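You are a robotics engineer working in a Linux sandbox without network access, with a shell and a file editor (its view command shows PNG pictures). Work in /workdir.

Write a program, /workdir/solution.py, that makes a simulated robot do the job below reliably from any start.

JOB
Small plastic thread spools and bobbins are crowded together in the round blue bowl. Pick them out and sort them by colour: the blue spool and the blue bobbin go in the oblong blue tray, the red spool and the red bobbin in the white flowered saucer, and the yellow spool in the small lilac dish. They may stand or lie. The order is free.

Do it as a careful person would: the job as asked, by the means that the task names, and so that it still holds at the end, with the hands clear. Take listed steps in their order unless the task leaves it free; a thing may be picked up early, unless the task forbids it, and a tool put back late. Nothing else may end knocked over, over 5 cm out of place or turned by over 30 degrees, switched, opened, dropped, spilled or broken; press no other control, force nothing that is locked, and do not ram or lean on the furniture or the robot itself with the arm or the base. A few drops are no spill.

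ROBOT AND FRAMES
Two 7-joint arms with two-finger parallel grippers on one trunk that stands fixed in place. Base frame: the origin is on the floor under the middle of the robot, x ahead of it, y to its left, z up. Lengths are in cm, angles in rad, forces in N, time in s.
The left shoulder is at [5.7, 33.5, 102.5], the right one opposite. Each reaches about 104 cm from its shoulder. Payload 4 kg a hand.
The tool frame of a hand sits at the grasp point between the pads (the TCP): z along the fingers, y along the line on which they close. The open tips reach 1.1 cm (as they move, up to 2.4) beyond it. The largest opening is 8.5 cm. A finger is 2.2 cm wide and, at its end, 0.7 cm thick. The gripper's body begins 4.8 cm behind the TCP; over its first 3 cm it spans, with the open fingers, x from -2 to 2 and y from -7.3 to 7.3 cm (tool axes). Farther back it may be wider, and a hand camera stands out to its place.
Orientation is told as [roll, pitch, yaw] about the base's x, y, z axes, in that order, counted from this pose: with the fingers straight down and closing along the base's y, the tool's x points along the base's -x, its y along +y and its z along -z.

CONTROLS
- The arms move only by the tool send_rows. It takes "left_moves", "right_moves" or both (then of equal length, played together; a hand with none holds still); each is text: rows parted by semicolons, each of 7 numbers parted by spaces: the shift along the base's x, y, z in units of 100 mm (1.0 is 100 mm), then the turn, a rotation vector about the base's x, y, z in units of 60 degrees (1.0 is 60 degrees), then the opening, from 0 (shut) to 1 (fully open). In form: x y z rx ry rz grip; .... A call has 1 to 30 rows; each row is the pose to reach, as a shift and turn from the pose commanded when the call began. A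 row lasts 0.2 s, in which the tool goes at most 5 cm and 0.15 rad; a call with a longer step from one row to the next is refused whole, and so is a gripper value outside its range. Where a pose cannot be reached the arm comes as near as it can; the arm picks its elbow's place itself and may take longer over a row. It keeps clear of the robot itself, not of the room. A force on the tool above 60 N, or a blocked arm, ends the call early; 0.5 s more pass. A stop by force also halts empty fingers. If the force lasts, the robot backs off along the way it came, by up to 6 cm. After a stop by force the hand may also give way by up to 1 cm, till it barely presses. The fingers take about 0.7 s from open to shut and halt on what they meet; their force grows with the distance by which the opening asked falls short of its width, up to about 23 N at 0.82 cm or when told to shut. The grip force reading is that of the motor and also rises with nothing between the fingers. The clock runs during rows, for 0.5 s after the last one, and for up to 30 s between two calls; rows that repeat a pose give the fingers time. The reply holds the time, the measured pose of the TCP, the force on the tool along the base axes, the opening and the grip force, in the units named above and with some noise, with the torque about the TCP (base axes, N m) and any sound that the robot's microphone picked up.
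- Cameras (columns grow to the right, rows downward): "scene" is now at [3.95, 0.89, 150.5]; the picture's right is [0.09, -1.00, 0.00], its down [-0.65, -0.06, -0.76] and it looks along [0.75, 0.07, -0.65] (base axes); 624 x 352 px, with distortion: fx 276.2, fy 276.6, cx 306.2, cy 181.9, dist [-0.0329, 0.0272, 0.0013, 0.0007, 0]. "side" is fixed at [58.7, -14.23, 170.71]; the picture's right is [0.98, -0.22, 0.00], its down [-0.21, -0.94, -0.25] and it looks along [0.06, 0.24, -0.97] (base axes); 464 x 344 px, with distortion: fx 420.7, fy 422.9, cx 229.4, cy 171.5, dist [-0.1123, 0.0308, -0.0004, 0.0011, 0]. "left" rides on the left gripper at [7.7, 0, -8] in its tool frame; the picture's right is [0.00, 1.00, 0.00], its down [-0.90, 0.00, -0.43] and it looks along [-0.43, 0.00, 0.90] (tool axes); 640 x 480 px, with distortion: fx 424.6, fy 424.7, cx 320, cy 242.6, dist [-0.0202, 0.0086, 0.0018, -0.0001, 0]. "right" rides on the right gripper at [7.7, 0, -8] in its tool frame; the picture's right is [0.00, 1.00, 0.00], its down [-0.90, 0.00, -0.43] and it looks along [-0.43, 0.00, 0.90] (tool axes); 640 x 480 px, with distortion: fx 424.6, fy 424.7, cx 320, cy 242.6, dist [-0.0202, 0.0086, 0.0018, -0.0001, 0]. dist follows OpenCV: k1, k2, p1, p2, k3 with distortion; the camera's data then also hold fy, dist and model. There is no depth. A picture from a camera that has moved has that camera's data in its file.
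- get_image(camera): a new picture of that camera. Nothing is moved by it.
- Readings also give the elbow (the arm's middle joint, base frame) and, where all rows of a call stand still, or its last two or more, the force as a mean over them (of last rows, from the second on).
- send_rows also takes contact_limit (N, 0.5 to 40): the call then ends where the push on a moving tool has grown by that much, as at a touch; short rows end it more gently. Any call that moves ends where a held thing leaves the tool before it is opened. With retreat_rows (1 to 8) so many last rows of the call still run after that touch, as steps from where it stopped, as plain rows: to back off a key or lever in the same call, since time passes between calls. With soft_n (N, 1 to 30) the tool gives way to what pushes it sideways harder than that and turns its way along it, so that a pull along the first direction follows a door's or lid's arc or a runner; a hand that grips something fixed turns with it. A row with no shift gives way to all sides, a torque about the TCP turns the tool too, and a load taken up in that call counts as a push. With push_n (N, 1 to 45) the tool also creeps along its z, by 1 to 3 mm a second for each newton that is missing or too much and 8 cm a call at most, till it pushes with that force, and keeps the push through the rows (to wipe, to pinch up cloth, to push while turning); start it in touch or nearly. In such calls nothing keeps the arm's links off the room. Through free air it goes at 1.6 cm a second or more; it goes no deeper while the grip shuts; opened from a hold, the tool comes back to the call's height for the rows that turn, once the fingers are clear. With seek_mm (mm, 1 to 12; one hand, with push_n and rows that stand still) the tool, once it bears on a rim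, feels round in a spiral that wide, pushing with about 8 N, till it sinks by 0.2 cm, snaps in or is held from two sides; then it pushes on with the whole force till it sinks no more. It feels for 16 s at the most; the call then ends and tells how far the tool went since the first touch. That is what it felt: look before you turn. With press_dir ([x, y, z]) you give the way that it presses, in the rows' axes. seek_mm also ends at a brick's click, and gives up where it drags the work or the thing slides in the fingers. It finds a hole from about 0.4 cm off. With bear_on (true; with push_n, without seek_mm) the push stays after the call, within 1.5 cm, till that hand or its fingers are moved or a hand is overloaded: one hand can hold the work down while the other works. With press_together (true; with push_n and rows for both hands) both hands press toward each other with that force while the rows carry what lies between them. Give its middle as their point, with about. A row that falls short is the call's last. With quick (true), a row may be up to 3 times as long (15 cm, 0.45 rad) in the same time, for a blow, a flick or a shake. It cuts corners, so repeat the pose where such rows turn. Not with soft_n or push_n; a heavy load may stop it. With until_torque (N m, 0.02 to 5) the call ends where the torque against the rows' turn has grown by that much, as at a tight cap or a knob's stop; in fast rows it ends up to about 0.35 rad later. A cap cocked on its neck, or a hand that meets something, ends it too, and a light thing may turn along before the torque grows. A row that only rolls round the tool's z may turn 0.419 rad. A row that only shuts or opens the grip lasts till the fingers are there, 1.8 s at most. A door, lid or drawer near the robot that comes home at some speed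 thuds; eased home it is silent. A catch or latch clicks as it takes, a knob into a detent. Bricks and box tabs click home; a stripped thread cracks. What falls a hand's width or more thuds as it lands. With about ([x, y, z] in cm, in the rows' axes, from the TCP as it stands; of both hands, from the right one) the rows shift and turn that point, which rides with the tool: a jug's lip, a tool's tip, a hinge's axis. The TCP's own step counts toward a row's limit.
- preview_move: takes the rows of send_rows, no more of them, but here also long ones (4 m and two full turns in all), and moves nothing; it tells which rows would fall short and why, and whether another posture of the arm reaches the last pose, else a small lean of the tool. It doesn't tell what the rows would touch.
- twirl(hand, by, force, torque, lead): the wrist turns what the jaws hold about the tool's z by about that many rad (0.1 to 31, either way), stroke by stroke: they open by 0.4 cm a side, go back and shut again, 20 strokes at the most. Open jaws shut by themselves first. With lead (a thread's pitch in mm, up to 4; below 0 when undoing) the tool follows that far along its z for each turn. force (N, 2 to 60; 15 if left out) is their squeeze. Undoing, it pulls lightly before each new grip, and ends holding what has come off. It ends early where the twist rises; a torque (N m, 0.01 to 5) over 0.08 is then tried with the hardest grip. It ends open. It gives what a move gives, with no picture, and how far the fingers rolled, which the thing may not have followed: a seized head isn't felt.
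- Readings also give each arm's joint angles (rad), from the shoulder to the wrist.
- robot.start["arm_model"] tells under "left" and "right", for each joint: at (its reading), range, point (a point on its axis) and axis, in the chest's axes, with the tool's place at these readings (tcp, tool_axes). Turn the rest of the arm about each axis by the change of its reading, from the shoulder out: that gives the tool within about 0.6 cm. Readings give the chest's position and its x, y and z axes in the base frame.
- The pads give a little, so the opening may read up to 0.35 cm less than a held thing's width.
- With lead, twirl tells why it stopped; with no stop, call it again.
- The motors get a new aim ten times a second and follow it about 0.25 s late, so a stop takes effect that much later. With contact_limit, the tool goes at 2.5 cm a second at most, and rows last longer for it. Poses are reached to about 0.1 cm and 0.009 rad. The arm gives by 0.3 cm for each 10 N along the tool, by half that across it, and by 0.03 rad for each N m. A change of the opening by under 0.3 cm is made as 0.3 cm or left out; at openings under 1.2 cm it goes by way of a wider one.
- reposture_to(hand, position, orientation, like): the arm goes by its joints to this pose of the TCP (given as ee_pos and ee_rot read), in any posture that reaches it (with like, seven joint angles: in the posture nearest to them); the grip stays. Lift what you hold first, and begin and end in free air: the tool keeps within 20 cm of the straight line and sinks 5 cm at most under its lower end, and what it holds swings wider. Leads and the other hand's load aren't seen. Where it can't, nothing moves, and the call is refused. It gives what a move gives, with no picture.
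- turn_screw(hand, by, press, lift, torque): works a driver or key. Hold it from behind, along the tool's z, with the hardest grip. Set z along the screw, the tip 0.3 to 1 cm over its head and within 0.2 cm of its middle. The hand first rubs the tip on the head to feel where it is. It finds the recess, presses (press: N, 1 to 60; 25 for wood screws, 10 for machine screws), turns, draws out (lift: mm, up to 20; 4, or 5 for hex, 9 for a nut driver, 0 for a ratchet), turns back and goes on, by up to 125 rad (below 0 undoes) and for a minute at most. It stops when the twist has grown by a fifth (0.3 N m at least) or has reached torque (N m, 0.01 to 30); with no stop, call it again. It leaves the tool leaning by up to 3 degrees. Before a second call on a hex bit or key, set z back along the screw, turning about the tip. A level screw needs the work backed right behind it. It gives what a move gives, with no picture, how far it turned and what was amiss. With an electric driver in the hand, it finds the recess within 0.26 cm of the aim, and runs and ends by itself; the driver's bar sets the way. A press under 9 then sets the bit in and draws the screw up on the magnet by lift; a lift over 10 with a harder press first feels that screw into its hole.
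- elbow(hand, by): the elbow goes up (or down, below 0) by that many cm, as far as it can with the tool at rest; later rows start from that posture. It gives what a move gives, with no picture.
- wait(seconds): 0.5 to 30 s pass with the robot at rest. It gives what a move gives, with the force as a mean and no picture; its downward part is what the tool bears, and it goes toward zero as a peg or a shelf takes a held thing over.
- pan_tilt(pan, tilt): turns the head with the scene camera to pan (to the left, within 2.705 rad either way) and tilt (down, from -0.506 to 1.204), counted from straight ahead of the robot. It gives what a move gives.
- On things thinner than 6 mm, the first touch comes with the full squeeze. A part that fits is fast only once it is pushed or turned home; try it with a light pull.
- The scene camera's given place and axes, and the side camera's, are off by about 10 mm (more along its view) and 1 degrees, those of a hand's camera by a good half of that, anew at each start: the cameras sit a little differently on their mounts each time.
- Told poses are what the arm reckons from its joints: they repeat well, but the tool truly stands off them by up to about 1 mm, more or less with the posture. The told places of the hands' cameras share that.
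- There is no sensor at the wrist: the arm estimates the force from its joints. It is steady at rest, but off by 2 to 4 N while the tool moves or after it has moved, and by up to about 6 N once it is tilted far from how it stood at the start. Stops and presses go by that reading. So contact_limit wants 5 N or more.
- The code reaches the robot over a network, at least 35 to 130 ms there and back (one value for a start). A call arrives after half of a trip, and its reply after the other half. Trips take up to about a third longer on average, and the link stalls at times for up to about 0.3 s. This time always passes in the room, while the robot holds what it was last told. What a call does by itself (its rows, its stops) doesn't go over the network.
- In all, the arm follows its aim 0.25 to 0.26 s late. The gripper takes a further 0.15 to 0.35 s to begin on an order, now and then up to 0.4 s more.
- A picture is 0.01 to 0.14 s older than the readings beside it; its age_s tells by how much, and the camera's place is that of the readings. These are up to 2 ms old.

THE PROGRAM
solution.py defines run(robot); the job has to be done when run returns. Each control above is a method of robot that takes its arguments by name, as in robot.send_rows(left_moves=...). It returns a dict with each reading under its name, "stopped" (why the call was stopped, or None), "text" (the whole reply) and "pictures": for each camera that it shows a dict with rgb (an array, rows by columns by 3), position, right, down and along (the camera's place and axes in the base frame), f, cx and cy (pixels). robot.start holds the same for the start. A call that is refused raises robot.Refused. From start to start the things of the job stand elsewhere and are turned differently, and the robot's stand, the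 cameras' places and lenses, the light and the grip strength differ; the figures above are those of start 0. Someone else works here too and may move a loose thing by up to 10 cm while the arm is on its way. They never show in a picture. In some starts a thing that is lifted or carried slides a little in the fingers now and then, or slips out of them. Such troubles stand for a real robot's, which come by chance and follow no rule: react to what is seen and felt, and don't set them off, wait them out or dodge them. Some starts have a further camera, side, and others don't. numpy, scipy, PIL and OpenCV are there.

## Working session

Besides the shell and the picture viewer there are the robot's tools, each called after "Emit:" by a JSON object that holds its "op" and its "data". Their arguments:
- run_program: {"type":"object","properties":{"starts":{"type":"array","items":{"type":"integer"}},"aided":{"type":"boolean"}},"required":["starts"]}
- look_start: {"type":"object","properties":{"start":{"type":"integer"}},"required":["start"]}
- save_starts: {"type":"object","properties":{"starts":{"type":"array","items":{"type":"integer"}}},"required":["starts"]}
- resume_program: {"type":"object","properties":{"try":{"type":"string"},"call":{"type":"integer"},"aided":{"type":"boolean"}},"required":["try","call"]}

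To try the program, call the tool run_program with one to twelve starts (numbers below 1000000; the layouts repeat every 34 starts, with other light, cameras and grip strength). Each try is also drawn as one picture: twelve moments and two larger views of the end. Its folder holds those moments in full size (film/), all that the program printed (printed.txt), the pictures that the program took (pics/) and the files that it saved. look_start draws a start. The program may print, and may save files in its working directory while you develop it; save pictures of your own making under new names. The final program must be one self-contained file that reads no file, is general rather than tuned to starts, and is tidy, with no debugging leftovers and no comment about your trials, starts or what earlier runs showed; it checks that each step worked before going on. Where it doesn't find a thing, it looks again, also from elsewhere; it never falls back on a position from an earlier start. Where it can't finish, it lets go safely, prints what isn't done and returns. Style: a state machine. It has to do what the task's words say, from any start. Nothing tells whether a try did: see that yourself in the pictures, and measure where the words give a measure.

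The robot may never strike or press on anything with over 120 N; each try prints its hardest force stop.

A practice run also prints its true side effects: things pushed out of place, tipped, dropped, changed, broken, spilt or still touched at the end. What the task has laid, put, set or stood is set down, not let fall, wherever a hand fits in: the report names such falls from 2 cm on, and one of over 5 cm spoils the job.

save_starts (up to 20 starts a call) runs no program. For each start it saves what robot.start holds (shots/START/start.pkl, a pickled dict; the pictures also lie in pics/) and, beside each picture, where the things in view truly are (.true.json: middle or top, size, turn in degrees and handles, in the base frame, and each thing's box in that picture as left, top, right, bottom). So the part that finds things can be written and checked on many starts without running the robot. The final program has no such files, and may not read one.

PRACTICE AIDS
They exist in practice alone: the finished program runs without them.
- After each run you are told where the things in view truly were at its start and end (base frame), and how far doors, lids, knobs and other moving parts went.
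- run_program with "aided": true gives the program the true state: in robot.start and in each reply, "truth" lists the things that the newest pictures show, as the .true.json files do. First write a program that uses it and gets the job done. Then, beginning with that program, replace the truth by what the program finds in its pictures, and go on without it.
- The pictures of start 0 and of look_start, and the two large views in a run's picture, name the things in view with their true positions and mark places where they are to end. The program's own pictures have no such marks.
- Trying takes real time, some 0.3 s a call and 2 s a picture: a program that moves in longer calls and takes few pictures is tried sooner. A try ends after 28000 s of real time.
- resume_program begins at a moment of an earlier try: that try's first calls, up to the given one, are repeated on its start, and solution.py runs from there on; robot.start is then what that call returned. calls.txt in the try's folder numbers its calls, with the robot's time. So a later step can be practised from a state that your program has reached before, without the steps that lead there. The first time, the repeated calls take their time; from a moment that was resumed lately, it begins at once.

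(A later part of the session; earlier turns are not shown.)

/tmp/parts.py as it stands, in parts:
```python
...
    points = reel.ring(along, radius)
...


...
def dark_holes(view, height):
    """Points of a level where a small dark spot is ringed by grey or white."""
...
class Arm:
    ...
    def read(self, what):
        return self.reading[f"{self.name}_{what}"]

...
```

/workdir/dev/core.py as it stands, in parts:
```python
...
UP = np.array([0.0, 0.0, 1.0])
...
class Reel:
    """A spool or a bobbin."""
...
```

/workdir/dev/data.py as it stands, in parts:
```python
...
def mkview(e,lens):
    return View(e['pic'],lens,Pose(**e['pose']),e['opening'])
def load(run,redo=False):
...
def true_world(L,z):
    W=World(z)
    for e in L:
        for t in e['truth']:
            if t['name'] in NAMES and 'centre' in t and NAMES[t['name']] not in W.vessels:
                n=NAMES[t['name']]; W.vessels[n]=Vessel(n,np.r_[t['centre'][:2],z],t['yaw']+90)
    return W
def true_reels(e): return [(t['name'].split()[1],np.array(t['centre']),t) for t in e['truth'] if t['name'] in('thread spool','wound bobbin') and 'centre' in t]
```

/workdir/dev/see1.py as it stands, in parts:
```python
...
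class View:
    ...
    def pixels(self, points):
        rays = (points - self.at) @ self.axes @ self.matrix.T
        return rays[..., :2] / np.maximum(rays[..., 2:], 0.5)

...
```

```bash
                yield pose, 0.15 * tilt + 0.006 * abs(swing)

    def release(self, held, vessel, start, leave_room):
        """The best way to set the held reel down in a vessel, coming from `start`, or None."""
        width = 2 * held.radius
        body = held.points()
        options = []
        for pose, cost in self.release_poses(held, vessel.spots(), range(-90, 91, 15)):
            off_middle = np.linalg.norm((pose.place(held.centre) - vessel.foot)[:2])
            cost += abs(off_middle - 2.4) if leave_room else 0.15 * off_middle
            cost += 0.004 * abs(pose.bearing - start.bearing) + 0.05 * np.linalg.norm(pose.at - start.at)
            body_gap = self.swept_clearance(pose.place(body), wall_grace=1.0)
            for margin in (1.2, 0.7):
                gap = min(body_gap, self.swept_clearance(pose.place(gripper_points(width + margin)), wall_grace=0.4))
                options.append(Grip(pose, width + margin, gap, cost - 10 * min(gap, 0.8) - min(gap, 1.4) - margin))
        options = sorted(options, key=lambda option: option.cost)[:24]
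        for option in options:
            option.cost += max(0.0, self.carry_height(start, option.pose, held) - option.pose.at[2] - 4.5)
        return min(options, key=lambda option: option.cost, default=None)

    def passing_height(self, start, end, points):
        """The lowest TCP height at which tool points pass over everything between two poses."""
        count = 2 + int(np.linalg.norm(end.at - start.at) + abs(end.bearing - start.bearing) / 10)
        path = np.vstack([start.toward(end, t).at_height(0).place(points) for t in np.linspace(0, 1, count)])
        height = self.world.table + 4.5 - path[:, 2].min()
        while self.world.clearance(path + height * UP) < 0.7:
            height += 0.4
        return height

    def carry_height(self, start, end, held):
        return self.passing_height(start, end, np.vstack([held.points(), gripper_points(2 * held.radius)]))
E
python3 - <<'E'
s=open('see2.py').read()
a=s.index('def find_vessel'); 
s=s[:a]+'''def update_vessel(world, view, name):
    """Enters a vessel where this view shows it, or strikes it out if its known place is seen to be bare."""
    red, _, blue = cv2.split(view.rgb)
    warmth = (red - blue) / (red + blue + 160)
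    known = world.vessels.get(name)
    best = 0.0
    for rough in (known, locate_vessel(view, name, world.table, warmth)):
        if rough is None or view.slope(rough.foot) > 45:
            continue

        def build(x):
            return Vessel(name, np.r_[x[:2], world.table], rough.yaw + 10 * x[2] * any(VESSEL_CORE[name]))

        start = np.r_[rough.foot[:2], 0.0]
        x, in_view, on_edge = fit_outline(view, warmth, lambda x: vessel_outline(build(x), view), start,
                                          (1.0, 0.5, 0.3), 0.035, lambda x: 0.03 * (x - start))
        if min(in_view, on_edge) > 0.62 and in_view * on_edge > best:
            best, world.vessels[name] = in_view * on_edge, build(x)
        elif rough is known and in_view > 0.35 and (on_edge < 0.4 or np.linalg.norm(x - start) > 1.2):
            del world.vessels[name]


# ------------------------------------------------------------------ finding reels

def circle_outline(reel, along, radius, eye=None):
    """A circle round a reel's axis. With an eye given, only the half that faces it counts."""
    points = reel.ring(along, radius)
    outward = (points - reel.centre - along * reel.axis) / radius
    shown = np.ones(len(points), bool) if eye is None else outward @ unit(eye - reel.centre) > 0.1
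    return points, np.cross(reel.axis, outward), shown


def joined(*outlines):
    return tuple(np.concatenate(part) for part in zip(*outlines))


def face_outline(reel, end):
    """The bore and the rim of the flange at one end."""
    return joined(*(circle_outline(reel, end * reel.length / 2, r) for r in (REEL_SIZE[reel.kind][2], reel.radius)))


def reel_outline(reel, eye):
    """All edges of a reel that an eye can see: flanges, bore, and both sides of the thread."""
    _, length, bore, winding, flange = REEL_SIZE[reel.kind]
    parts = []
    for end in (-1, 1):
        facing = end * unit(eye - reel.centre - end * length / 2 * reel.axis) @ reel.axis
        points, tangents, _ = circle_outline(reel, end * length / 2, bore)
        parts += [(points[::2], tangents[::2], np.full(12, facing > 0.35)),
                  circle_outline(reel, end * length / 2, reel.radius, None if facing > 0.15 else eye),
                  circle_outline(reel, end * (length / 2 - flange), reel.radius if facing > 0 else winding, eye)]
    side = unit(np.cross(reel.axis, eye - reel.centre))
    for sign in (-1, 1):
        points = reel.centre + sign * winding * side + np.linspace(-0.3, 0.3, 8)[:, None] * length * reel.axis
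        parts.append((points, np.tile(reel.axis, (8, 1)), np.ones(8, bool)))
    return joined(*parts)


def thread_patch(reel, eye, world):
    """Points on a reel's thread, and the area that each of them shows to an eye."""
    _, length, _, winding, flange = REEL_SIZE[reel.kind]
    half = length / 2 - flange
    along = np.repeat(np.linspace(0.1 - half, half - 0.1, 9), 24)
    points = np.vstack([reel.ring(level, winding) for level in along[::24]])
    sight = unit(eye - reel.centre)
    facing = (points - reel.centre - along[:, None] * reel.axis) @ sight / winding
    rise = sight @ reel.axis
    clear_of_flange = (half - along * np.sign(rise)) * facing > (reel.radius - winding + 0.06) * abs(rise)
    shown = (facing > 0.1) & clear_of_flange & world.in_sight(points, eye, reel)
    return points, facing * shown * 4 * np.pi * winding * half / len(points)


def thread_votes(view, reel, world):
    """For each colour, the area in pixels that it takes of the reel's thread in this view."""
    points, area = thread_patch(reel, view.at, world)
    area = area * view.frames(points) * view.scale(reel.centre) ** 2
    return Counter({colour: area @ sample(mask, view.pixels(points)) for colour, mask in view.threads.items()})


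def dark_holes(view, height):
    """Points of a level where a small dark spot is ringed by grey or white."""
    chart = view.chart(height, 0.08)
    distance = np.hypot(*np.mgrid[-9:10, -9:10]) * chart.cell
    face = cv2.erode(view.from_above(view.rgb.min(2) * view.free, chart),
                     ((distance > 0.47) & (distance < 0.68)).astype(np.uint8))
    hole = cv2.GaussianBlur(view.from_above(view.rgb.mean(2), chart), (0, 0), 1.5)
    contrast = (face - hole) / (face + 20) * (face > 35)
    rows, columns = np.nonzero((contrast > 0.12) & (contrast == cv2.dilate(contrast, np.ones((11, 11)))))
    return [chart.point(columns[i], rows[i]) for i in np.argsort(-contrast[rows, columns])[:20]]


def standing_reels(view, world):
    """The reels that stand on a flange, found by the bore and the rim of the upper one."""
    seeds = dark_holes(view, world.table + 3.5) + [r.centre + r.length / 2 * UP for r in world.reels if r.upright]
    found = []
    for seed in filter(view.frames, seeds):
        best, choice = 0.5, None
        for kind, (radius, length, bore, _, _) in REEL_SIZE.items():
            top = view.on_level(view.pixels(seed[None]), world.table + length)[0]
            top = view.on_level(view.pixels(seed[None]), world.ground(top) + length)[0]

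            def build(x):
                return Reel(kind, np.r_[x, top[2] - length / 2], UP)

            x, _, on_bore = fit_outline(view, view.shade, lambda x: circle_outline(build(x), length / 2, bore),
                                        top[:2], (0.2, 0.1), 0.2)
            _, in_view, on_rim = fit_outline(view, view.shade, lambda x: circle_outline(build(x), length / 2, radius),
                                             x, (), 0.06)
            if on_rim > best and on_rim + on_bore > 1.25 and in_view > 0.5 and view.slope(top) < 52:
                best, choice = on_rim, build(x)
        if choice and all(np.linalg.norm(choice.centre - other.centre) > 1.2 for other in found):
            found.append(choice)
    return found


def fallen_reel(view, world, blob, mask):
    """The lying or leaning reel that best explains a blob of thread colour, or None."""
    spread = view.on_level(blob, world.table + 1.5)
    middle = spread.mean(0)
    area = len(blob) / view.scale(middle) ** 2
    long_way = bearing_of(np.linalg.eigh(np.cov(spread[:, :2].T))[1][:, 1])
    kind = "spool" if area > 2.6 else "bobbin"
    best, found = 0.45, None

    def build(x):
        yaw, pitch = 20 * x[2:]
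        reel = Reel(kind, middle, heading(yaw) * math.cos(math.radians(pitch)) + UP * math.sin(math.radians(pitch)))
        return replace(reel, centre=np.r_[x[:2], world.ground(middle) + reel.half_height])

    for turn, pitch in itertools.product((0, 90), (0, -20, 20, -40, 40, -58, 58)):
        x = np.array([0, 0, long_way + turn, pitch]) / 20
        x[:2] = view.on_level(blob.mean(0)[None], build(x).centre[2])[0, :2]
        for _ in range(2):
            points, shown = thread_patch(build(x), view.at, World())
            if shown.any():
                seen_middle = view.on_level(np.array([blob.mean(0), shown @ view.pixels(points) / shown.sum()]),
                                            build(x).centre[2])
                x[:2] += (seen_middle[0] - seen_middle[1])[:2]
        if shown @ sample(mask, view.pixels(points)) < 0.45 * max(area, shown.sum()):
            continue
        x, in_view, on_edge = fit_outline(view, view.shade, lambda x: reel_outline(build(x), view.at), x,
                                          (0.5, 0.25, 0.12), 0.15)
        points, shown = thread_patch(build(x), view.at, world)
        covered = shown @ sample(mask, view.pixels(points))
        score = on_edge * covered / max(area, shown.sum(), 0.1) ** 0.5 / max(area, 0.1) ** 0.5
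        if in_view > 0.85 and on_edge > 0.6 and score > best:
            best, found = score, build(x)
    return found


def fallen_reels(view, world):
    """The reels that do not stand, found by patches of thread that no standing reel accounts for."""
    open_ground = view.free.copy()
    for reel in world.reels:
        if reel.upright and view.slope(reel.centre) < 70:
            view.paint(open_ground, reel.points(), 3)
    found = []
    for mask in view.threads.values():
        patches = cv2.morphologyEx((mask * open_ground).astype(np.uint8), cv2.MORPH_OPEN, np.ones((3, 3)))
        count, labels, stats, middles = cv2.connectedComponentsWithStats(patches)
        for label in range(1, count):
            middle = view.on_level(middles[label][None], world.table + 1.5)[0]
            area = stats[label, cv2.CC_STAT_AREA] / view.scale(middle) ** 2
            if 0.6 < area < 20 and view.slope(middle) < 45:
                found.append(fallen_reel(view, world, np.argwhere(labels == label)[:, ::-1].astype(float), mask))
    return [reel for reel in found if reel]


def update_reels(world, view, seen, standing):
    """Merges the standing, or the fallen, reels of a view into the world. Returns their entries."""
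    entries = []
    for reel in seen:
        same = next((known for known in world.reels if known.kind == reel.kind and known not in entries
                     and np.linalg.norm(known.centre - reel.centre) < 1.0), None)
        if same:
            same.centre, same.axis = reel.centre, reel.axis
        else:
            world.reels.append(reel)
        entries.append(same or reel)
    for known in [reel for reel in world.reels if reel not in entries]:
        top = known.centre + known.half_height * UP + 0.9 * np.array([heading(a) for a in range(0, 360, 45)])
        if not known.upright:
            top = np.vstack([top, known.centre + np.outer((-0.8, 0.8), known.length * known.axis) + 1.5 * UP])
        in_plain_view = (view.slope(known.centre) < 40 and view.frames(top).all()
                         and world.in_sight(top, view.at, known).all())
        displaced = any(known.distance(entry.centre) < 0.3 for entry in entries)
        if displaced or (in_plain_view and known.upright == standing):
            world.reels.remove(known)
    return entries


def absorb(world, view):
    """Brings the world up to date with a view. Returns the reels that it shows."""
    for name in VESSEL_WALL:
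        update_vessel(world, view, name)
    shown = update_reels(world, view, standing_reels(view, world), True)
    shown += update_reels(world, view, fallen_reels(view, world), False)
    for reel in shown:
        reel.votes.update(thread_votes(view, reel, world))
    return shown


def settle_in_hand(view, held):
    """The held reel as the view shows it, in case it has slid; unchanged where its flange is not seen."""
    def build(x):
        turn = Rotation.from_euler("y", 20 * x[2], degrees=True)
        return replace(held, centre=held.centre + (x[0], 0, x[1]), axis=turn.apply(held.axis))

    best, settled = 0.7, held
    down = -UP @ view.tool.axes
    for slide in (0.0, 0.5, 1.0, 1.5) if held.axis[2] > 0.6 else ():
        x, in_view, on_edge = fit_outline(view, view.shade, lambda x: face_outline(build(x).out_of_hand(view.tool), -1),
                                          slide * np.array([down[0], down[2], 0]), (0.3, 0.15, 0.08), 0.08,
                                          lambda x: [0.3 * x[2]])
        if in_view > 0.6 and on_edge > best:
            best, settled = on_edge + 0.05, build(x)
    return settled
'''
a=s.index('def fit_outline'); b=s.index('# ------------------------------------------------------------------ finding vessels')
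s=s[:a]+'''def fit_outline(view, image, outline, guess, reaches, least_step, prior=lambda x: []):
    """Fits the parameters of an outline to the edges in an image, looking less far in each round.

    outline(x) gives points, their tangents, and which of them face the camera.
    Returns the parameters, the share of points in view, and the share of those that lie on an edge.
    """
    def misses(x):
        return ((view.pixels(outline(x)[0]) - found) * normals).sum(1) / view.scale(points.mean(0))

    for reach in [*reaches, None]:
        points, tangents, shown = outline(guess)
        found, normals, rise = trace_edges(view, image, points, tangents, reach or 0.3)
        strong = shown & (rise > least_step)
        if reach and strong.sum() >= 8:
            guess = least_squares(lambda x: np.r_[misses(x)[strong], prior(x)], guess,
                                  loss="cauchy", f_scale=reach / 4, max_nfev=8).x
    in_view = (shown & np.isfinite(rise)).sum()
    return guess, in_view / shown.sum(), (strong & (np.abs(misses(guess)) < 0.15)).sum() / max(in_view, 1)


'''+s[b:]
s=s.replace('outlines and colours','outlines')
open('see2.py','w').write(s)
s=open('see1.py').read()
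s=s.replace('''8 if self.lens.mount.any() else 35)
''','''8 if self.lens.mount.any() else 35)
        self.shade = np.log(self.rgb + 10)
        hue, saturation, value = cv2.split(cv2.cvtColor(self.rgb / 255, cv2.COLOR_RGB2HSV))
        self.threads = {colour: np.float32((np.abs(wrap(hue - middle)) < leeway) & (saturation > least) & (value > 0.06))
                        for colour, (middle, leeway, least) in THREAD_HUES.items()}
''')
open('see1.py','w').write(s)
E
cat > job.py <<'E'


# ------------------------------------------------------------------ motion

class Arm:
    """One arm with its camera: moves it between poses and keeps its commanded pose."""

    def __init__(self, robot, name, world):
        self.robot, self.name, self.world = robot, name, world
        self.reading = robot.start
        model = robot.start["arm_model"][name]
        self.planner = Planner(world, np.add(model["point"][1], robot.start["chest position"]))
        self.lens = Lens()
        self.opening = self.read("opening")
        self.pose = self.measured_pose()
        self.parked = False

    def read(self, what):
        return self.reading[f"{self.name}_{what}"]

    def measured_pose(self):
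        axes = Rotation.from_euler("xyz", self.read("ee_rot")).as_matrix() * [-1, 1, -1]
        bearing, roll, pitch = Rotation.from_matrix(axes * [1, -1, -1]).as_euler("ZXY", degrees=True)
        return Pose(np.array(self.read("ee_pos")), bearing, -pitch, roll)

    def view(self):
        picture = self.robot.get_image(camera=self.name)["pictures"][self.name]
        return View(picture, self.lens, self.measured_pose(), self.read("opening"))

    def rows(self, poses):
        grip = min(1.0, self.opening / FULL_OPENING)
        rows = []
        for pose in poses:
            turn = Rotation.from_matrix(pose.axes @ self.pose.axes.T).as_rotvec(degrees=True)
            rows.append(" ".join(f"{n:.5f}" for n in [*(pose.at - self.pose.at) / 10, *turn / 60, grip]))
        return "; ".join(rows)

    def follow(self, poses, step=3.5, rest=0, **options):
        """Goes through poses in straight lines. Returns why it stopped short, or None."""
        self.parked = False
        path, last = [], self.pose
        for pose in poses:
            turn = math.hypot(pose.bearing - last.bearing, abs(pose.lean - last.lean) + abs(pose.roll - last.roll))
            count = max(1, math.ceil(np.linalg.norm(pose.at - last.at) / step), math.ceil(turn / 7.0))
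            path += [last.toward(pose, (i + 1) / count) for i in range(count)]
            last = pose
        path += [last] * rest
        for first in range(0, len(path), 30):
            part = path[first:first + 30]
            self.reading = self.robot.send_rows(**{f"{self.name}_moves": self.rows(part)}, **options)
            self.pose, measured = part[-1], self.measured_pose()
            turn_missed = Rotation.from_matrix(measured.axes @ self.pose.axes.T).magnitude()
            if self.reading["stopped"] or np.linalg.norm(measured.at - self.pose.at) > 0.6 or turn_missed > 0.08:
                self.pose = measured
                return self.reading["stopped"] or "the arm fell short"
        return None

    def set_opening(self, opening):
        self.opening = opening
        return self.follow([self.pose], rest=2)

    def rise(self):
        """Draws the hand straight up, clear of everything on the table."""
        if self.world.table is not None and self.pose.at[2] < self.world.table + SAFE_HEIGHT - 0.1:
            self.follow([self.pose.at_height(self.world.table + SAFE_HEIGHT)], step=1.5)

    def travel(self, pose, opening=FULL_OPENING):
        """Takes the empty hand to a pose at a safe height. Returns whether it got there."""
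        for _ in range(2):
            self.rise()
            self.opening = opening
            if not self.follow(self.planner.route(self.pose, pose), rest=2):
                return True
            self.park()
        return False

    def park(self):
        """Takes the hand aside and puts the arm into its plain, elbow-up posture."""
        if self.parked:
            return
        home = Pose(np.array([48.0, 42.0 * HANDS[self.name], 103.0]), 0.0, 10.0)
        self.rise()
        if self.pose.at[2] < home.at[2] - 5:
            self.follow(self.planner.route(self.pose, home))
        posture = np.array([-math.radians(self.planner.outward(home.at)), 0.25, 0, 1.6, 0, 1.1, 0])
        if np.abs(self.read("joint angles") - posture).max() > 0.6 or np.linalg.norm(self.pose.at - home.at) > 2:
            orientation = Rotation.from_matrix(home.axes * [-1, 1, -1]).as_euler("xyz")
            self.reading = self.robot.reposture_to(hand=self.name, position=home.at.tolist(),
                                                   orientation=orientation.tolist(), like=posture.tolist())
            self.pose = self.measured_pose()
        self.parked = True


# ------------------------------------------------------------------ the job

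class Sorter:
    """The state machine. Each state is a method that returns the next state, or None at the end."""

    def __init__(self, robot):
        self.robot = robot
        self.world = World()
        self.arms = {name: Arm(robot, name, self.world) for name in HANDS}
        self.arm = None  # the one that is at work
        self.job = None
        self.reel = None  # the reel in question, while it is on the table
        self.held = None  # the same in the tool's frame, while it is in the hand
        self.grip = None
        self.release = None
        self.repeats = 0  # of the present step, after something has changed
        self.picks = Counter()
        self.surveys = 0
        self.unsearched = []
        self.checked = False

    def run(self):
        state = self.survey
        try:
            for _ in range(MOST_STATES):
                state = state()
                if state is None:
                    break
        except self.robot.Refused as refusal:
            print("The robot refused a call:", refusal)
        self.finish()

    # ---- knowledge

    def reel_for(self, job):
        kind, colour, _ = job
        matches = [reel for reel in self.world.reels if (reel.kind, reel.colour) == (kind, colour)]
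        return max(matches, key=lambda reel: reel.votes[colour], default=None)

    def is_done(self, job):
        reel, vessel = self.reel_for(job), self.world.vessels.get(job[2])
        return bool(reel and vessel and vessel.holds(reel.centre))

    def infer_last_colour(self, kind):
        """If all reels of a kind but one are known by colour, and one colour is missing, it is that one's."""
        missing = [job[1] for job in JOBS if job[0] == kind and not self.reel_for(job)]
        unknown = [reel for reel in self.world.reels if reel.kind == kind and not reel.colour]
        if len(missing) == len(unknown) == 1 and unknown[0].inspections and not unknown[0].votes["green"]:
            unknown[0].votes[missing[0]] += 41

    def plan_search(self):
        grid = [np.array([x, y, self.world.table]) for x in (66.0, 84.0) for y in (-34.0, -17.0, 0.0, 17.0, 34.0)]
        here = self.arm.pose.at
        self.unsearched = [np.r_[here[:2], self.world.table]] + sorted(grid, key=lambda p: np.linalg.norm(p - here))

    # ---- shared actions

    def use(self, arm):
        for other in self.arms.values():
            if other is not arm:
                other.park()
        self.arm = arm

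    def nearer_arm(self, point):
        return min(self.arms.values(), key=lambda arm: np.linalg.norm(arm.planner.shoulder - point)
                   - 4.0 * (arm is self.arm))

    def look(self):
        """Takes a picture and learns from it. Returns the reels that it shows on the table."""
        view = self.arm.view()
        if self.held:
            self.held = settle_in_hand(view, self.held)
            carried = self.held.out_of_hand(view.tool)
            self.held.votes.update(thread_votes(view, carried, self.world))
            view.paint(view.free, carried.points(), 14)
        return absorb(self.world, view)

    def look_down_at(self, point, height=23.0):
        pose = self.arm.planner.overhead(point, height)
        return self.look() if pose and self.arm.travel(pose) else []

    def still_holds(self):
        return self.arm.read("opening") > 2 * self.held.radius - 0.5 and "left the tool" not in str(self.arm.reading["stopped"])

    def carry_to(self, pose):
        """Takes the held reel over a pose, no higher than it must. Returns why it stopped short, or None."""
        arm = self.arm
        height = arm.planner.carry_height(arm.pose, pose, self.held)
        start = arm.pose.at_height(height)
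        return arm.follow([start] + arm.planner.route(start, pose.at_height(height)), step=2.0, rest=2)

    def lower_to_touch(self, pose):
        """Lowers the held reel until it bears. Returns how far above the pose that was."""
        arm = self.arm
        if not arm.follow([pose.shifted(1.0 * UP)], step=0.5, contact_limit=6):
            arm.follow([pose.shifted(-1.0 * UP)], step=0.2, contact_limit=5)
        return np.linalg.norm((arm.pose.at - pose.at)[:2]) + arm.pose.at[2] - pose.at[2]

    def let_go(self, opening):
        self.reel = self.held.out_of_hand(self.arm.pose)
        self.held = None
        self.world.reels.append(self.reel)
        self.arm.set_opening(opening)
        self.arm.rise()

    # ---- states

    def survey(self):
        """Looks over the table with both hands, and finds its height and the cameras' true mounts."""
        self.surveys += 1
        if self.surveys > 3:
            return None
        ahead = (62.0, 66.0, 57.0)[self.surveys - 1]
        views, middle = [], None
        for arm in self.arms.values():
            arm.park()
        for name, side in HANDS.items():
            self.use(self.arms[name])
            arm = self.arm
            arm.lens = Lens()
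            for aside in (24.0, 6.0):
                if not arm.travel(Pose(np.array([ahead, side * aside, 104.0]), -15.0 * side, 32.0)):
                    return self.survey
                views.append(arm.view())
            self.world.table = table_height(*views) if middle is None else middle[2]
            if self.world.table is None:
                return self.survey
            middle = np.array([ahead + 5.0, 0.0, self.world.table])
            for swing, lean in ((-70.0 * side, 42.0), (0.0, 10.0), (70.0 * side, 42.0)):
                pose = arm.planner.aimed(middle, 28.0, swing, lean)
                if arm.planner.reaches(pose) and arm.travel(pose):
                    views.append(arm.view())
        table = calibrate(views, middle)
        if table is None:
            return self.survey
        self.world.table = table
        for view in sorted(views, key=lambda view: -view.at[2]):
            absorb(self.world, view)
        self.plan_search()
        return self.choose

    def choose(self):
        """Picks the next reel and the hand for it, or decides what has to be looked at first."""
        for kind in REEL_SIZE:
            self.infer_last_colour(kind)
        waiting = [job for job in JOBS if not self.is_done(job) and self.picks[job] < MOST_PICKS]
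        options = []
        for job in waiting:
            reel, vessel = self.reel_for(job), self.world.vessels.get(job[2])
            if reel and vessel:
                grips = [(arm.planner.grasp(reel, vessel), arm) for arm in self.arms.values()]
                options += [(grip.cost + 0.1 * np.linalg.norm(vessel.foot - arm.planner.shoulder), grip, arm, job)
                            for grip, arm in grips if grip]
                if any(grip and grip.clearance > 0.1 for grip, _ in grips):
                    break
                continue
            unknown = [r for r in self.world.reels if r.kind == job[0] and not r.colour and r.inspections < 3]
            if unknown and not reel:
                self.reel = min(unknown, key=lambda r: r.inspections)
                return self.inspect
            if self.unsearched:
                return self.search
        if not options:
            return None if self.checked else self.check
        _, _, arm, self.job = min(options, key=lambda option: (option[1].clearance <= 0.1, option[0]))
        self.reel = self.reel_for(self.job)
        self.picks[self.job] += 1
        self.checked = False
        self.use(arm)
        return self.approach

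    def inspect(self):
        """Looks at a reel from the side to see the colour of its thread."""
        self.use(self.nearer_arm(self.reel.centre))
        poses = self.arm.planner.side_views(self.reel)
        if poses and self.arm.travel(poses[2 * self.reel.inspections % len(poses)]):
            self.look()
        self.reel.inspections += 1
        return self.choose

    def search(self):
        """Looks at the next part of the table for what is missing."""
        point = self.unsearched.pop(0)
        self.use(self.nearer_arm(point))
        self.look_down_at(point, 30.0)
        return self.choose

    def approach(self):
        """Takes a close look at the reel and its neighbours from above."""
        self.repeats = 0
        shown = self.look_down_at(self.reel.centre)
        self.plan_search()
        return self.hover if self.reel in shown else self.choose

    def hover(self):
        """Brings the open fingers over the reel, and makes sure that nothing has been moved meanwhile."""
        arm, reel = self.arm, self.reel
        vessel = self.world.vessels.get(self.job[2])
        grip = arm.planner.grasp(reel, vessel) if vessel else None
        self.repeats += 1
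        if grip is None or self.repeats > 3:
            return self.choose
        fingers = gripper_points(grip.opening)
        aimed_at = reel.centre
        if not arm.travel(grip.pose.at_height(self.world.table + SAFE_HEIGHT), grip.opening):
            return self.choose
        self.look()
        if reel is not self.reel_for(self.job):
            return self.choose
        shift = (reel.centre - aimed_at) * (1, 1, 0)
        self.grip = replace(grip, pose=grip.pose.shifted(shift))
        room = arm.planner.swept_clearance(self.grip.pose.place(fingers), reel)
        return self.hover if np.linalg.norm(shift) > 0.6 or room < min(grip.clearance, 0.4) - 0.25 else self.descend

    def descend(self):
        """Lowers the fingers round the reel, feeling for anything in their way."""
        arm, pose = self.arm, self.grip.pose
        clear = arm.planner.passing_height(pose, pose, gripper_points(self.grip.opening))
        if arm.follow([pose.at_height(min(clear, arm.pose.at[2])), pose], step=0.6, contact_limit=6):
            if np.linalg.norm(arm.pose.at - pose.at) > 0.45:
                arm.rise()
                return self.choose
            arm.follow([arm.pose.shifted(0.2 * UP)])
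        return self.grasp

    def grasp(self):
        """Shuts the fingers and checks by their opening that they have the reel."""
        arm = self.arm
        arm.set_opening(0.0)
        if not -0.45 < arm.read("opening") - 2 * self.reel.radius < 0.3:
            arm.set_opening(self.grip.opening)
            arm.rise()
            return self.choose
        held = self.reel.in_hand(arm.pose)
        self.held = replace(held, centre=held.centre * (1, 0, 1), axis=unit(held.axis * (1, 0, 1)))
        self.grip = replace(self.grip, pose=arm.pose)
        self.world.reels.remove(self.reel)
        return self.lift

    def lift(self):
        """Lifts the reel just clear of the rim, and looks at how it sits and at its colour."""
        arm = self.arm
        self.repeats = 0
        height = self.world.table + 4.5 - arm.pose.at_height(0).place(self.held.points())[:, 2].min()
        stopped = arm.follow([arm.pose.at_height(height)], step=1.2, rest=1)
        if not self.still_holds():
            return self.recover
        if stopped:
            return self.put_back
        self.look()
        return self.carry if self.held.colour == self.job[1] else self.put_back

    def carry(self):
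        """Carries the reel over its place, and makes sure that the vessel is still where it was."""
        arm, name = self.arm, self.job[2]
        self.repeats += 1
        if self.repeats > 5:
            return self.put_back
        vessel = self.world.vessels.get(name)
        if vessel is None:
            return self.step_back
        more_to_come = any(job[2] == name and job != self.job and not self.is_done(job) for job in JOBS)
        self.release = arm.planner.release(self.held, vessel, arm.pose, more_to_come)
        if self.release is None:
            return self.put_back
        planned = self.held
        stopped = self.carry_to(self.release.pose)
        if not self.still_holds():
            return self.recover
        if stopped:
            return self.put_back
        self.look()
        now = self.world.vessels.get(name)
        if now is None or np.linalg.norm(now.foot - vessel.foot) > 0.5 or abs(wrap(2 * (now.yaw - vessel.yaw))) > 16:
            return self.carry
        pose = self.release.pose
        room = arm.planner.swept_clearance(pose.place(np.vstack([gripper_points(self.release.opening), planned.points()])),
                                           wall_grace=1.0)
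        slid = np.linalg.norm(self.held.centre - planned.centre) > 0.4 or self.held.axis @ planned.axis < 0.99
        return self.carry if slid or room < min(self.release.clearance, 0.4) - 0.25 else self.set_down

    def step_back(self):
        """Draws back with the reel in the hand, so that the camera sees more of where the vessel was."""
        arm = self.arm
        self.carry_to(arm.pose.shifted(-6.0 * heading(arm.pose.bearing)))
        if not self.still_holds():
            return self.recover
        self.look()
        return self.carry if self.job[2] in self.world.vessels else self.put_back

    def set_down(self):
        """Lowers the reel until the vessel bears it, and lets go."""
        too_high = self.lower_to_touch(self.release.pose) > 1.4
        if not self.still_holds():
            return self.recover
        if too_high:
            self.carry_to(self.arm.pose)
            self.look()
            return self.carry
        self.let_go(self.release.opening)
        return self.verify

    def put_back(self):
        """Sets the reel down where it was taken from."""
        self.carry_to(self.grip.pose)
        if self.still_holds():
            self.lower_to_touch(self.grip.pose)
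        if not self.still_holds():
            return self.recover
        self.let_go(self.grip.opening)
        return self.verify

    def recover(self):
        """The reel has left the fingers: draws the hand clear and starts a search from here."""
        self.held = None
        self.plan_search()
        self.arm.rise()
        return self.search

    def verify(self):
        """Looks at the reel that was just set down."""
        self.look_down_at(self.reel.centre)
        self.plan_search()
        return self.choose

    def check(self):
        """Looks once more at every reel that counts as sorted; one that is not seen there no longer does."""
        shown = []
        for job in sorted(JOBS, key=lambda job: job[2] == "saucer"):
            reel = self.reel_for(job)
            if self.is_done(job) and reel not in shown:
                self.use(self.nearer_arm(reel.centre))
                shown += self.look_down_at(reel.centre)
                if reel not in shown and reel in self.world.reels:
                    self.world.reels.remove(reel)
        self.checked = True
        return self.choose

    def finish(self):
        """Leaves the hands empty and clear, and reports."""
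        try:
            if self.held:
                self.put_back()
            for arm in self.arms.values():
                arm.park()
        except self.robot.Refused as refusal:
            print("The robot refused a call:", refusal)
        undone = [f"the {colour} {kind} is not in the {vessel}" for kind, colour, vessel in JOBS
                  if not self.is_done((kind, colour, vessel))]
        print("Not done: " + "; ".join(undone) + "." if undone else "All five are sorted.")


def run(robot):
    Sorter(robot).run()
E
sed -i 's/^FULL_OPENING = 8.5/MOST_PICKS = 7  # for each reel\nMOST_STATES = 500\n\nFULL_OPENING = 8.5/' core.py
cat > devlog.py <<'E'


# ---- development only
import pickle, time, traceback
LOG = []; TRACE = []; STATE = ['']
def run(robot):
    class Proxy:
        def __getattr__(s, n):
            f = getattr(robot, n)
            if n in ('send_rows', 'reposture_to'):
                def g(**k):
                    r = f(**k); h = k.get('hand') or ('left' if 'left_moves' in k else 'right')
                    snd = [l for l in r['text'].split('\n') if not l.startswith(('left', 'right', 'chest', 'head', 'time', 'stopped'))]
                    TRACE.append(f"    {r['time']:.1f} {n[:4]} {h} pos {r[h+'_ee_pos']} open {r[h+'_opening']} F {r[h+'_wrist_force']} q {np.round(r[h+'_joint angles'],1).tolist()} {(r['stopped'] or '')[:150]} {snd or ''}")
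                    return r
                return g
            if n == 'get_image':
                def g(**k):
                    r = f(**k); a = S.arms[k['camera']]; p = dict(r['pictures'][k['camera']])
                    P = a.measured_pose()
                    LOG.append(dict(hand=a.name, tag=STATE[0], pic=p, truth=r.get('truth'), pose=dict(at=P.at, bearing=P.bearing, lean=P.lean, roll=P.roll),
                                    opening=a.read('opening'), time=a.reading['time'], held=S.held and (S.held.kind, S.held.centre, S.held.axis)))
                    TRACE.append(f"    pic {len(LOG)-1}")
                    return r
                return g
            return f
    S = Sorter(Proxy())
    def wrapstate(name):
        f = getattr(S, name)
        def g():
            STATE[0] = name; t = time.process_time(); TRACE.append(f"{name} {S.job} {S.arm and S.arm.name}")
            if HOOK: HOOK(S, name)
            r = f()
            if name in ('survey', 'inspect', 'search', 'approach', 'hover', 'verify', 'check', 'lift', 'carry'):
                TRACE.append('      W ' + ' | '.join(f"{x.kind[0]} {x.colour} {x.centre.round(1).tolist()}" + ('' if x.axis[2] == 1 else f" ax{x.axis.round(2).tolist()}") for x in S.world.reels))
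                TRACE.append('      V ' + ' | '.join(f"{n} {v.foot.round(2).tolist()} {v.yaw:.0f}" for n, v in S.world.vessels.items()))
            if name == 'hover' and S.grip: TRACE.append(f"      G {S.grip.pose.at.round(2)} b{S.grip.pose.bearing:.0f} l{S.grip.pose.lean:.0f} r{S.grip.pose.roll:.0f} o{S.grip.opening:.1f} c{S.grip.clearance:.2f}")
            if name == 'carry' and S.release: TRACE.append(f"      R {S.release.pose.at.round(2)} b{S.release.pose.bearing:.0f} l{S.release.pose.lean:.0f} o{S.release.opening:.1f} c{S.release.clearance:.2f}")
            if S.held: TRACE.append(f"      H {S.held.centre.round(2)} {S.held.axis.round(2)} { {k: round(v) for k, v in S.held.votes.items() if v > 1} }")
            TRACE.append(f"      cpu {time.process_time()-t:.1f}")
            return r
        setattr(S, name, g)
    for n in 'survey choose inspect search approach hover descend grasp lift carry step_back set_down put_back recover verify check'.split(): wrapstate(n)
    try: S.run()
    except Exception: print(traceback.format_exc()[-900:])
    open('trace.txt', 'w').write('\n'.join(TRACE))
    pickle.dump(LOG, open('log.pkl', 'wb'))
    pickle.dump(({h: a.lens.__dict__ for h, a in S.arms.items()}, S.world.table), open('cal.pkl', 'wb'))
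HOOK = None
E
cat > build.sh <<'E'
#!/bin/bash
cd /workdir/dev; cat core.py see1.py see2.py plan.py job.py "$@" > ../solution.py; python3 -m py_compile ../solution.py && rm -rf ../__pycache__; wc -l ../solution.py
E
chmod +x build.sh; ./build.sh devlog.py
sed -i "s/'core.py see1.py see2.py'/'core.py see1.py see2.py plan.py job.py'/" data.py
cd /workdir; cat > /tmp/t1.py <<'E'
exec(open('/workdir/dev/data.py').read())
for s in map(int,sys.argv[1:]):
    L,lens,z=load(f'runs/006_start{s}'); W=World(z); t0=time.time()
    for i,e in enumerate(L):
        if e['tag'] in('held','over'): continue
        v=mkview(e,lens[e['hand']]); t=time.time(); sh=absorb(W,v); T=true_reels(e)
        bad=[(r.kind,r.centre,r.axis) for r in sh if min([np.linalg.norm(r.centre-c) for k,c,_ in T if k==r.kind]+[9])>.5 or not r.upright]
        if bad or len(W.vessels)<4 and i>6 or time.time()-t>1: print(s,i,e['tag'],bad,list(W.vessels),round(time.time()-t,1))
        if i==9:
            print(s,[(r.kind,r.colour) for r in W.reels])
            for h,y in(('left',33.5),('right',-33.5)):
                P=Planner(W,np.array([5.7,y,102.5]))
                for r in W.reels:
                    if r.colour in('blue','yellow') and r.kind=='spool' and s==1:
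                        t=time.time(); g=P.grasp(r,W.vessels['tray' if r.colour=='blue' else 'dish']); print(h,r.colour,g,round(time.time()-t,1))
                        if g: t=time.time(); print('   ',P.release(r.in_hand(g.pose),W.vessels['tray' if r.colour=='blue' else 'dish'],g.pose,True),round(time.time()-t,1))
    print(s,'end',[(r.kind,r.colour,r.centre[:2].round(1).tolist()) for r in W.reels],round((time.time()-t0)/len(L),2))
E
python3 /tmp/t1.py 1 2 10 | sed 's/array//g; s/np.float64//g'
```

```text
1426 ../solution.py
1 0 survey [('spool', ([64.29, -2.96, 77.63]), ([0., 0., 1.])), ('bobbin', ([61.34, -4.03, 75.48]), ([0., 0., 1.]))] ['saucer'] 0.5
1 [('spool', 'red'), ('spool', 'green'), ('bobbin', 'red'), ('spool', 'yellow'), ('spool', 'blue'), ('bobbin', None)]
left yellow Grip(pose=Pose(at=([66.4 , -5.39, 80.41]), bearing=-2.1316282072803006e-14, lean=30, roll=0.0), opening=4.2, clearance=(-0.21505774978373893), cost=(6.251401873675445)) 0.3
    Grip(pose=Pose(at=([ 76.62, -12.58,  80.41]), bearing=-33.0126452312105, lean=29.999999999999996, roll=0), opening=3.9000000000000004, clearance=(1.3656603957913984), cost=(-5.409441664928967)) 0.1
left blue Grip(pose=Pose(at=([63.75, -8.4 , 80.33]), bearing=39.99999999999999, lean=40, roll=-0.0), opening=4.2, clearance=(0.7000000000000001), cost=(-3.547416600991964)) 0.1
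    Grip(pose=Pose(at=([ 68.7 , -21.39,  80.13]), bearing=-41.0645090105655, lean=40.0, roll=0), opening=3.9000000000000004, clearance=(1.5), cost=(-7.380559575899651)) 0.3
right yellow Grip(pose=Pose(at=([67.01, -5.09, 80.51]), bearing=-2.4868995751603507e-14, lean=10, roll=0.0), opening=4.2, clearance=(0.40072829469108284), cost=(-0.09904972571712656)) 1.0
    Grip(pose=Pose(at=([ 77.11, -12.15,  80.51]), bearing=16.411625958954374, lean=9.999999999999998, roll=0), opening=3.9000000000000004, clearance=(1.5011357772772622), cost=(-5.518376432539898)) 0.1
right blue Grip(pose=Pose(at=([64.31, -7.77, 80.52]), bearing=59.99999999999996, lean=0, roll=-0.0), opening=4.2, clearance=(0.846419413859206), cost=(-6.90168149335814)) 0.9
    Grip(pose=Pose(at=([ 69.43, -21.66,  80.32]), bearing=10.520138098939865, lean=0.0, roll=0), opening=3.9000000000000004, clearance=(1.5), cost=(-7.461785180376461)) 0.4
1 end [('spool', 'green', [77.5, 4.6]), ('bobbin', 'blue', [61.4, -7.0]), ('spool', 'blue', [70.5, -26.1]), ('spool', 'yellow', [76.8, -12.4]), ('bobbin', 'red', [67.7, 17.0])] 0.32
2 [('spool', 'blue'), ('spool', 'red'), ('spool', 'yellow'), ('spool', 'green'), ('bobbin', None), ('bobbin', None)]
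2 end [('spool', 'green', [77.4, 14.7]), ('bobbin', 'blue', [61.5, 3.1]), ('spool', 'blue', [69.6, -15.2]), ('spool', 'red', [65.8, 29.8]), ('spool', 'yellow', [76.9, -0.3]), ('bobbin', 'red', [63.3, 28.5])] 0.24
10 0 survey [('bobbin', ([66.53, -3.93, 75.51]), ([0., 0., 1.]))] ['saucer'] 1.2
10 5 survey [] ['saucer', 'bowl', 'dish', 'tray'] 1.2
10 9 cal [] ['saucer', 'bowl', 'dish', 'tray'] 1.1
10 [('spool', 'green'), ('bobbin', None), ('spool', 'red'), ('spool', 'blue'), ('spool', 'yellow'), ('bobbin', None)]
10 34 placed [('bobbin', ([ 69.84, -17.85,  75.92]), ([ 0.19, -0.98,  0.01]))] ['saucer', 'bowl', 'dish', 'tray'] 0.9
10 36 final [('bobbin', ([ 69.76, -17.66,  75.98]), ([ 0.24, -0.96, -0.15]))] ['saucer', 'bowl', 'dish', 'tray'] 0.9
10 end [('spool', 'green', [82.6, 4.7]), ('spool', 'blue', [74.2, -25.9]), ('spool', 'red', [76.7, 20.4]), ('spool', 'yellow', [82.0, -10.2]), ('bobbin', None, [74.7, 23.0]), ('bobbin', 'blue', [69.8, -17.7])] 0.39
```

```bash
cd /workdir; python3 - <<'E'
exec(open('/workdir/dev/data.py').read())
L,lens,z=load('runs/006_start1'); ims=[]
for i in (19,29,30):
    e=L[i]; v=mkview(e,lens[e['hand']]); W=true_world(L,z)
    for k,c,t in true_reels(e):
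        if k=='spool' and c[1]>12:
            r=Reel(k,c,UP); p=v.pixels(c+2.75*UP)
            ims.append(cv2.resize(cv2.getRectSubPix(v.raw,(120,120),tuple(map(float,p))),None,fx=4,fy=4))
            b=lambda x:Reel(k,np.r_[x,c[2]],UP)
            x,_,ob=fit_outline(v,v.shade,lambda x:circle_outline(b(x),2.75,.31),c[:2],(.2,.1),.2)
            print(i,x,c,ob,fit_outline(v,v.shade,lambda x:circle_outline(b(x),2.75,1.35),x,(),.06),[v.pixels(h) for h in dark_holes(v,z+3.5)],p)
cv2.imwrite('/tmp/v/m.png',np.hstack(ims)[...,::-1])
E
```

```text
19 [65.68 18.99] [65.7 19.1 78.4] 1.0 (array([65.68, 18.99]), np.float64(1.0), np.float64(1.0)) [array([313.23, 311.04])] [310.29 310.93]
29 [65.6 19.3] [65.6 19.3 78.4] 0.0 (array([65.6, 19.3]), np.float64(0.0), np.float64(0.0)) [] [189.35 358.94]
30 [65.56 19.31] [65.6 19.3 78.4] 0.2916666666666667 (array([65.56, 19.31]), np.float64(1.0), np.float64(0.25)) [] [323.07 241.62]
```

View /tmp/v/m.png

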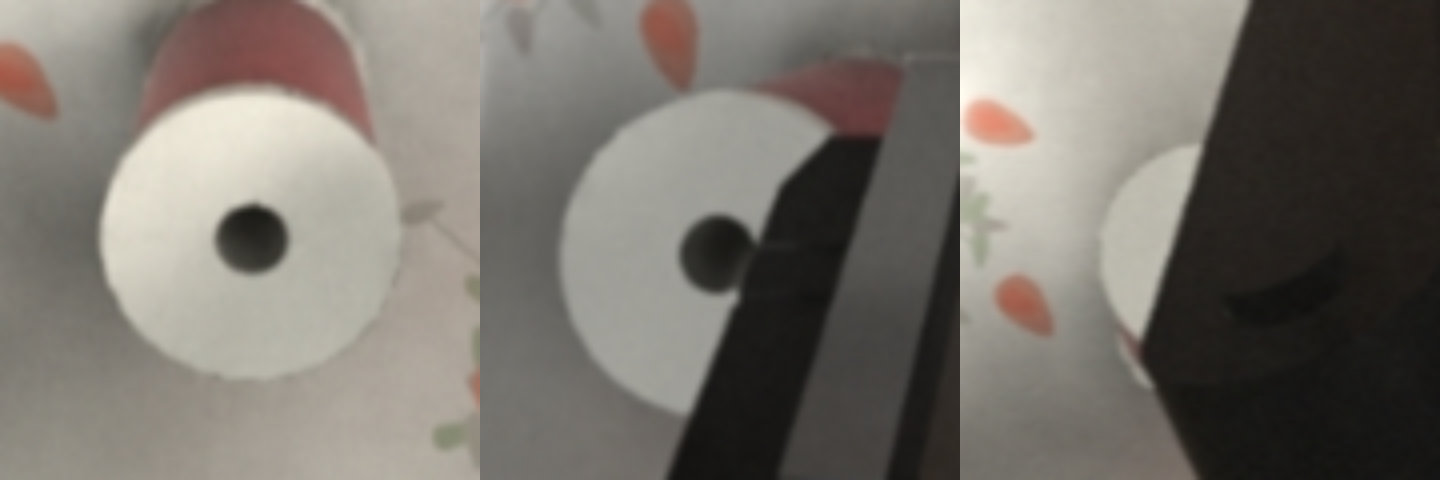

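Emit:
{"op": "run_program", "data": {"starts": [13,3], "aided": true}}

```text
start 13: the program ran to its end; ended at 253 s after 127 calls; force stops 0; side effects: none; picture: runs/008_start13/film.png
truly, at the start (base frame, cm): thread spool middle [74.4, -2.9, 78.1], turned -90.0 degrees; bobbin tray top [78.6, -20.1, 75.2], turned 163.0 degrees; thread spool middle [74.4, 2.5, 78.1], turned -90.0 degrees; pin saucer top [77.7, 20.7, 75.6], turned -2.0 degrees; thread spool middle [76.7, -0.2, 78.1], turned -90.0 degrees; lilac dish top [87.3, -7.9, 75.4], turned -179.0 degrees; wound bobbin middle [71.5, -1.8, 76.0], turned -90.0 degrees; wound bobbin middle [71.5, 1.4, 76.0], turned -90.0 degrees; bobbin tray middle [78.6, -20.1, 75.8], turned 163.0 degrees; button bowl middle [74.0, -0.2, 76.7], turned -90.0 degrees
truly, at the end (base frame, cm): thread spool middle [79.3, -18.0, 78.1], turned -139.0 degrees; bobbin tray top [78.6, -20.1, 75.2], turned 163.0 degrees; thread spool middle [77.5, 18.5, 78.4], turned -41.0 degrees; pin saucer top [77.7, 20.7, 75.6], turned -2.0 degrees; thread spool middle [87.3, -8.1, 78.1], turned -73.0 degrees; lilac dish top [87.3, -7.9, 75.4], turned -179.0 degrees; wound bobbin middle [77.9, -22.5, 76.0], turned -80.0 degrees; wound bobbin middle [76.5, 21.7, 76.2], turned -105.0 degrees
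All five are sorted.

start 3: the program ran to its end; ended at 235 s after 121 calls; force stops 0; side effects: none; picture: runs/008_start3/film.png
truly, at the start (base frame, cm): thread spool middle [69.4, -2.9, 78.1], turned -90.0 degrees; bobbin tray top [78.7, -16.3, 75.2], turned 42.0 degrees; thread spool middle [69.4, 2.5, 78.1], turned -90.0 degrees; pin saucer top [75.9, 20.7, 75.6], turned -174.0 degrees; thread spool middle [71.7, -0.2, 78.1], turned -90.0 degrees; lilac dish top [81.6, -2.4, 75.4], turned -110.0 degrees; wound bobbin middle [66.5, -1.8, 76.0], turned -90.0 degrees; wound bobbin middle [66.5, 1.4, 76.0], turned -90.0 degrees; button bowl middle [69.0, -0.2, 76.7], turned -90.0 degrees; flowered saucer middle [75.9, 20.7, 76.4], turned -174.0 degrees
truly, at the end (base frame, cm): thread spool middle [77.4, -14.8, 78.1], turned -136.0 degrees; bobbin tray top [78.9, -16.5, 75.2], turned 42.0 degrees; thread spool middle [74.9, 18.7, 78.5], turned -33.0 degrees; pin saucer top [75.9, 20.7, 75.6], turned -174.0 degrees; thread spool middle [81.6, -2.5, 78.1], turned -68.0 degrees; lilac dish top [81.6, -2.4, 75.4], turned -110.0 degrees; wound bobbin middle [79.6, -19.1, 76.0], turned -60.0 degrees; wound bobbin middle [77.5, 22.3, 76.2], turned 13.0 degrees; flowered saucer middle [75.9, 20.7, 76.4], turned -174.0 degrees
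All five are sorted.
```

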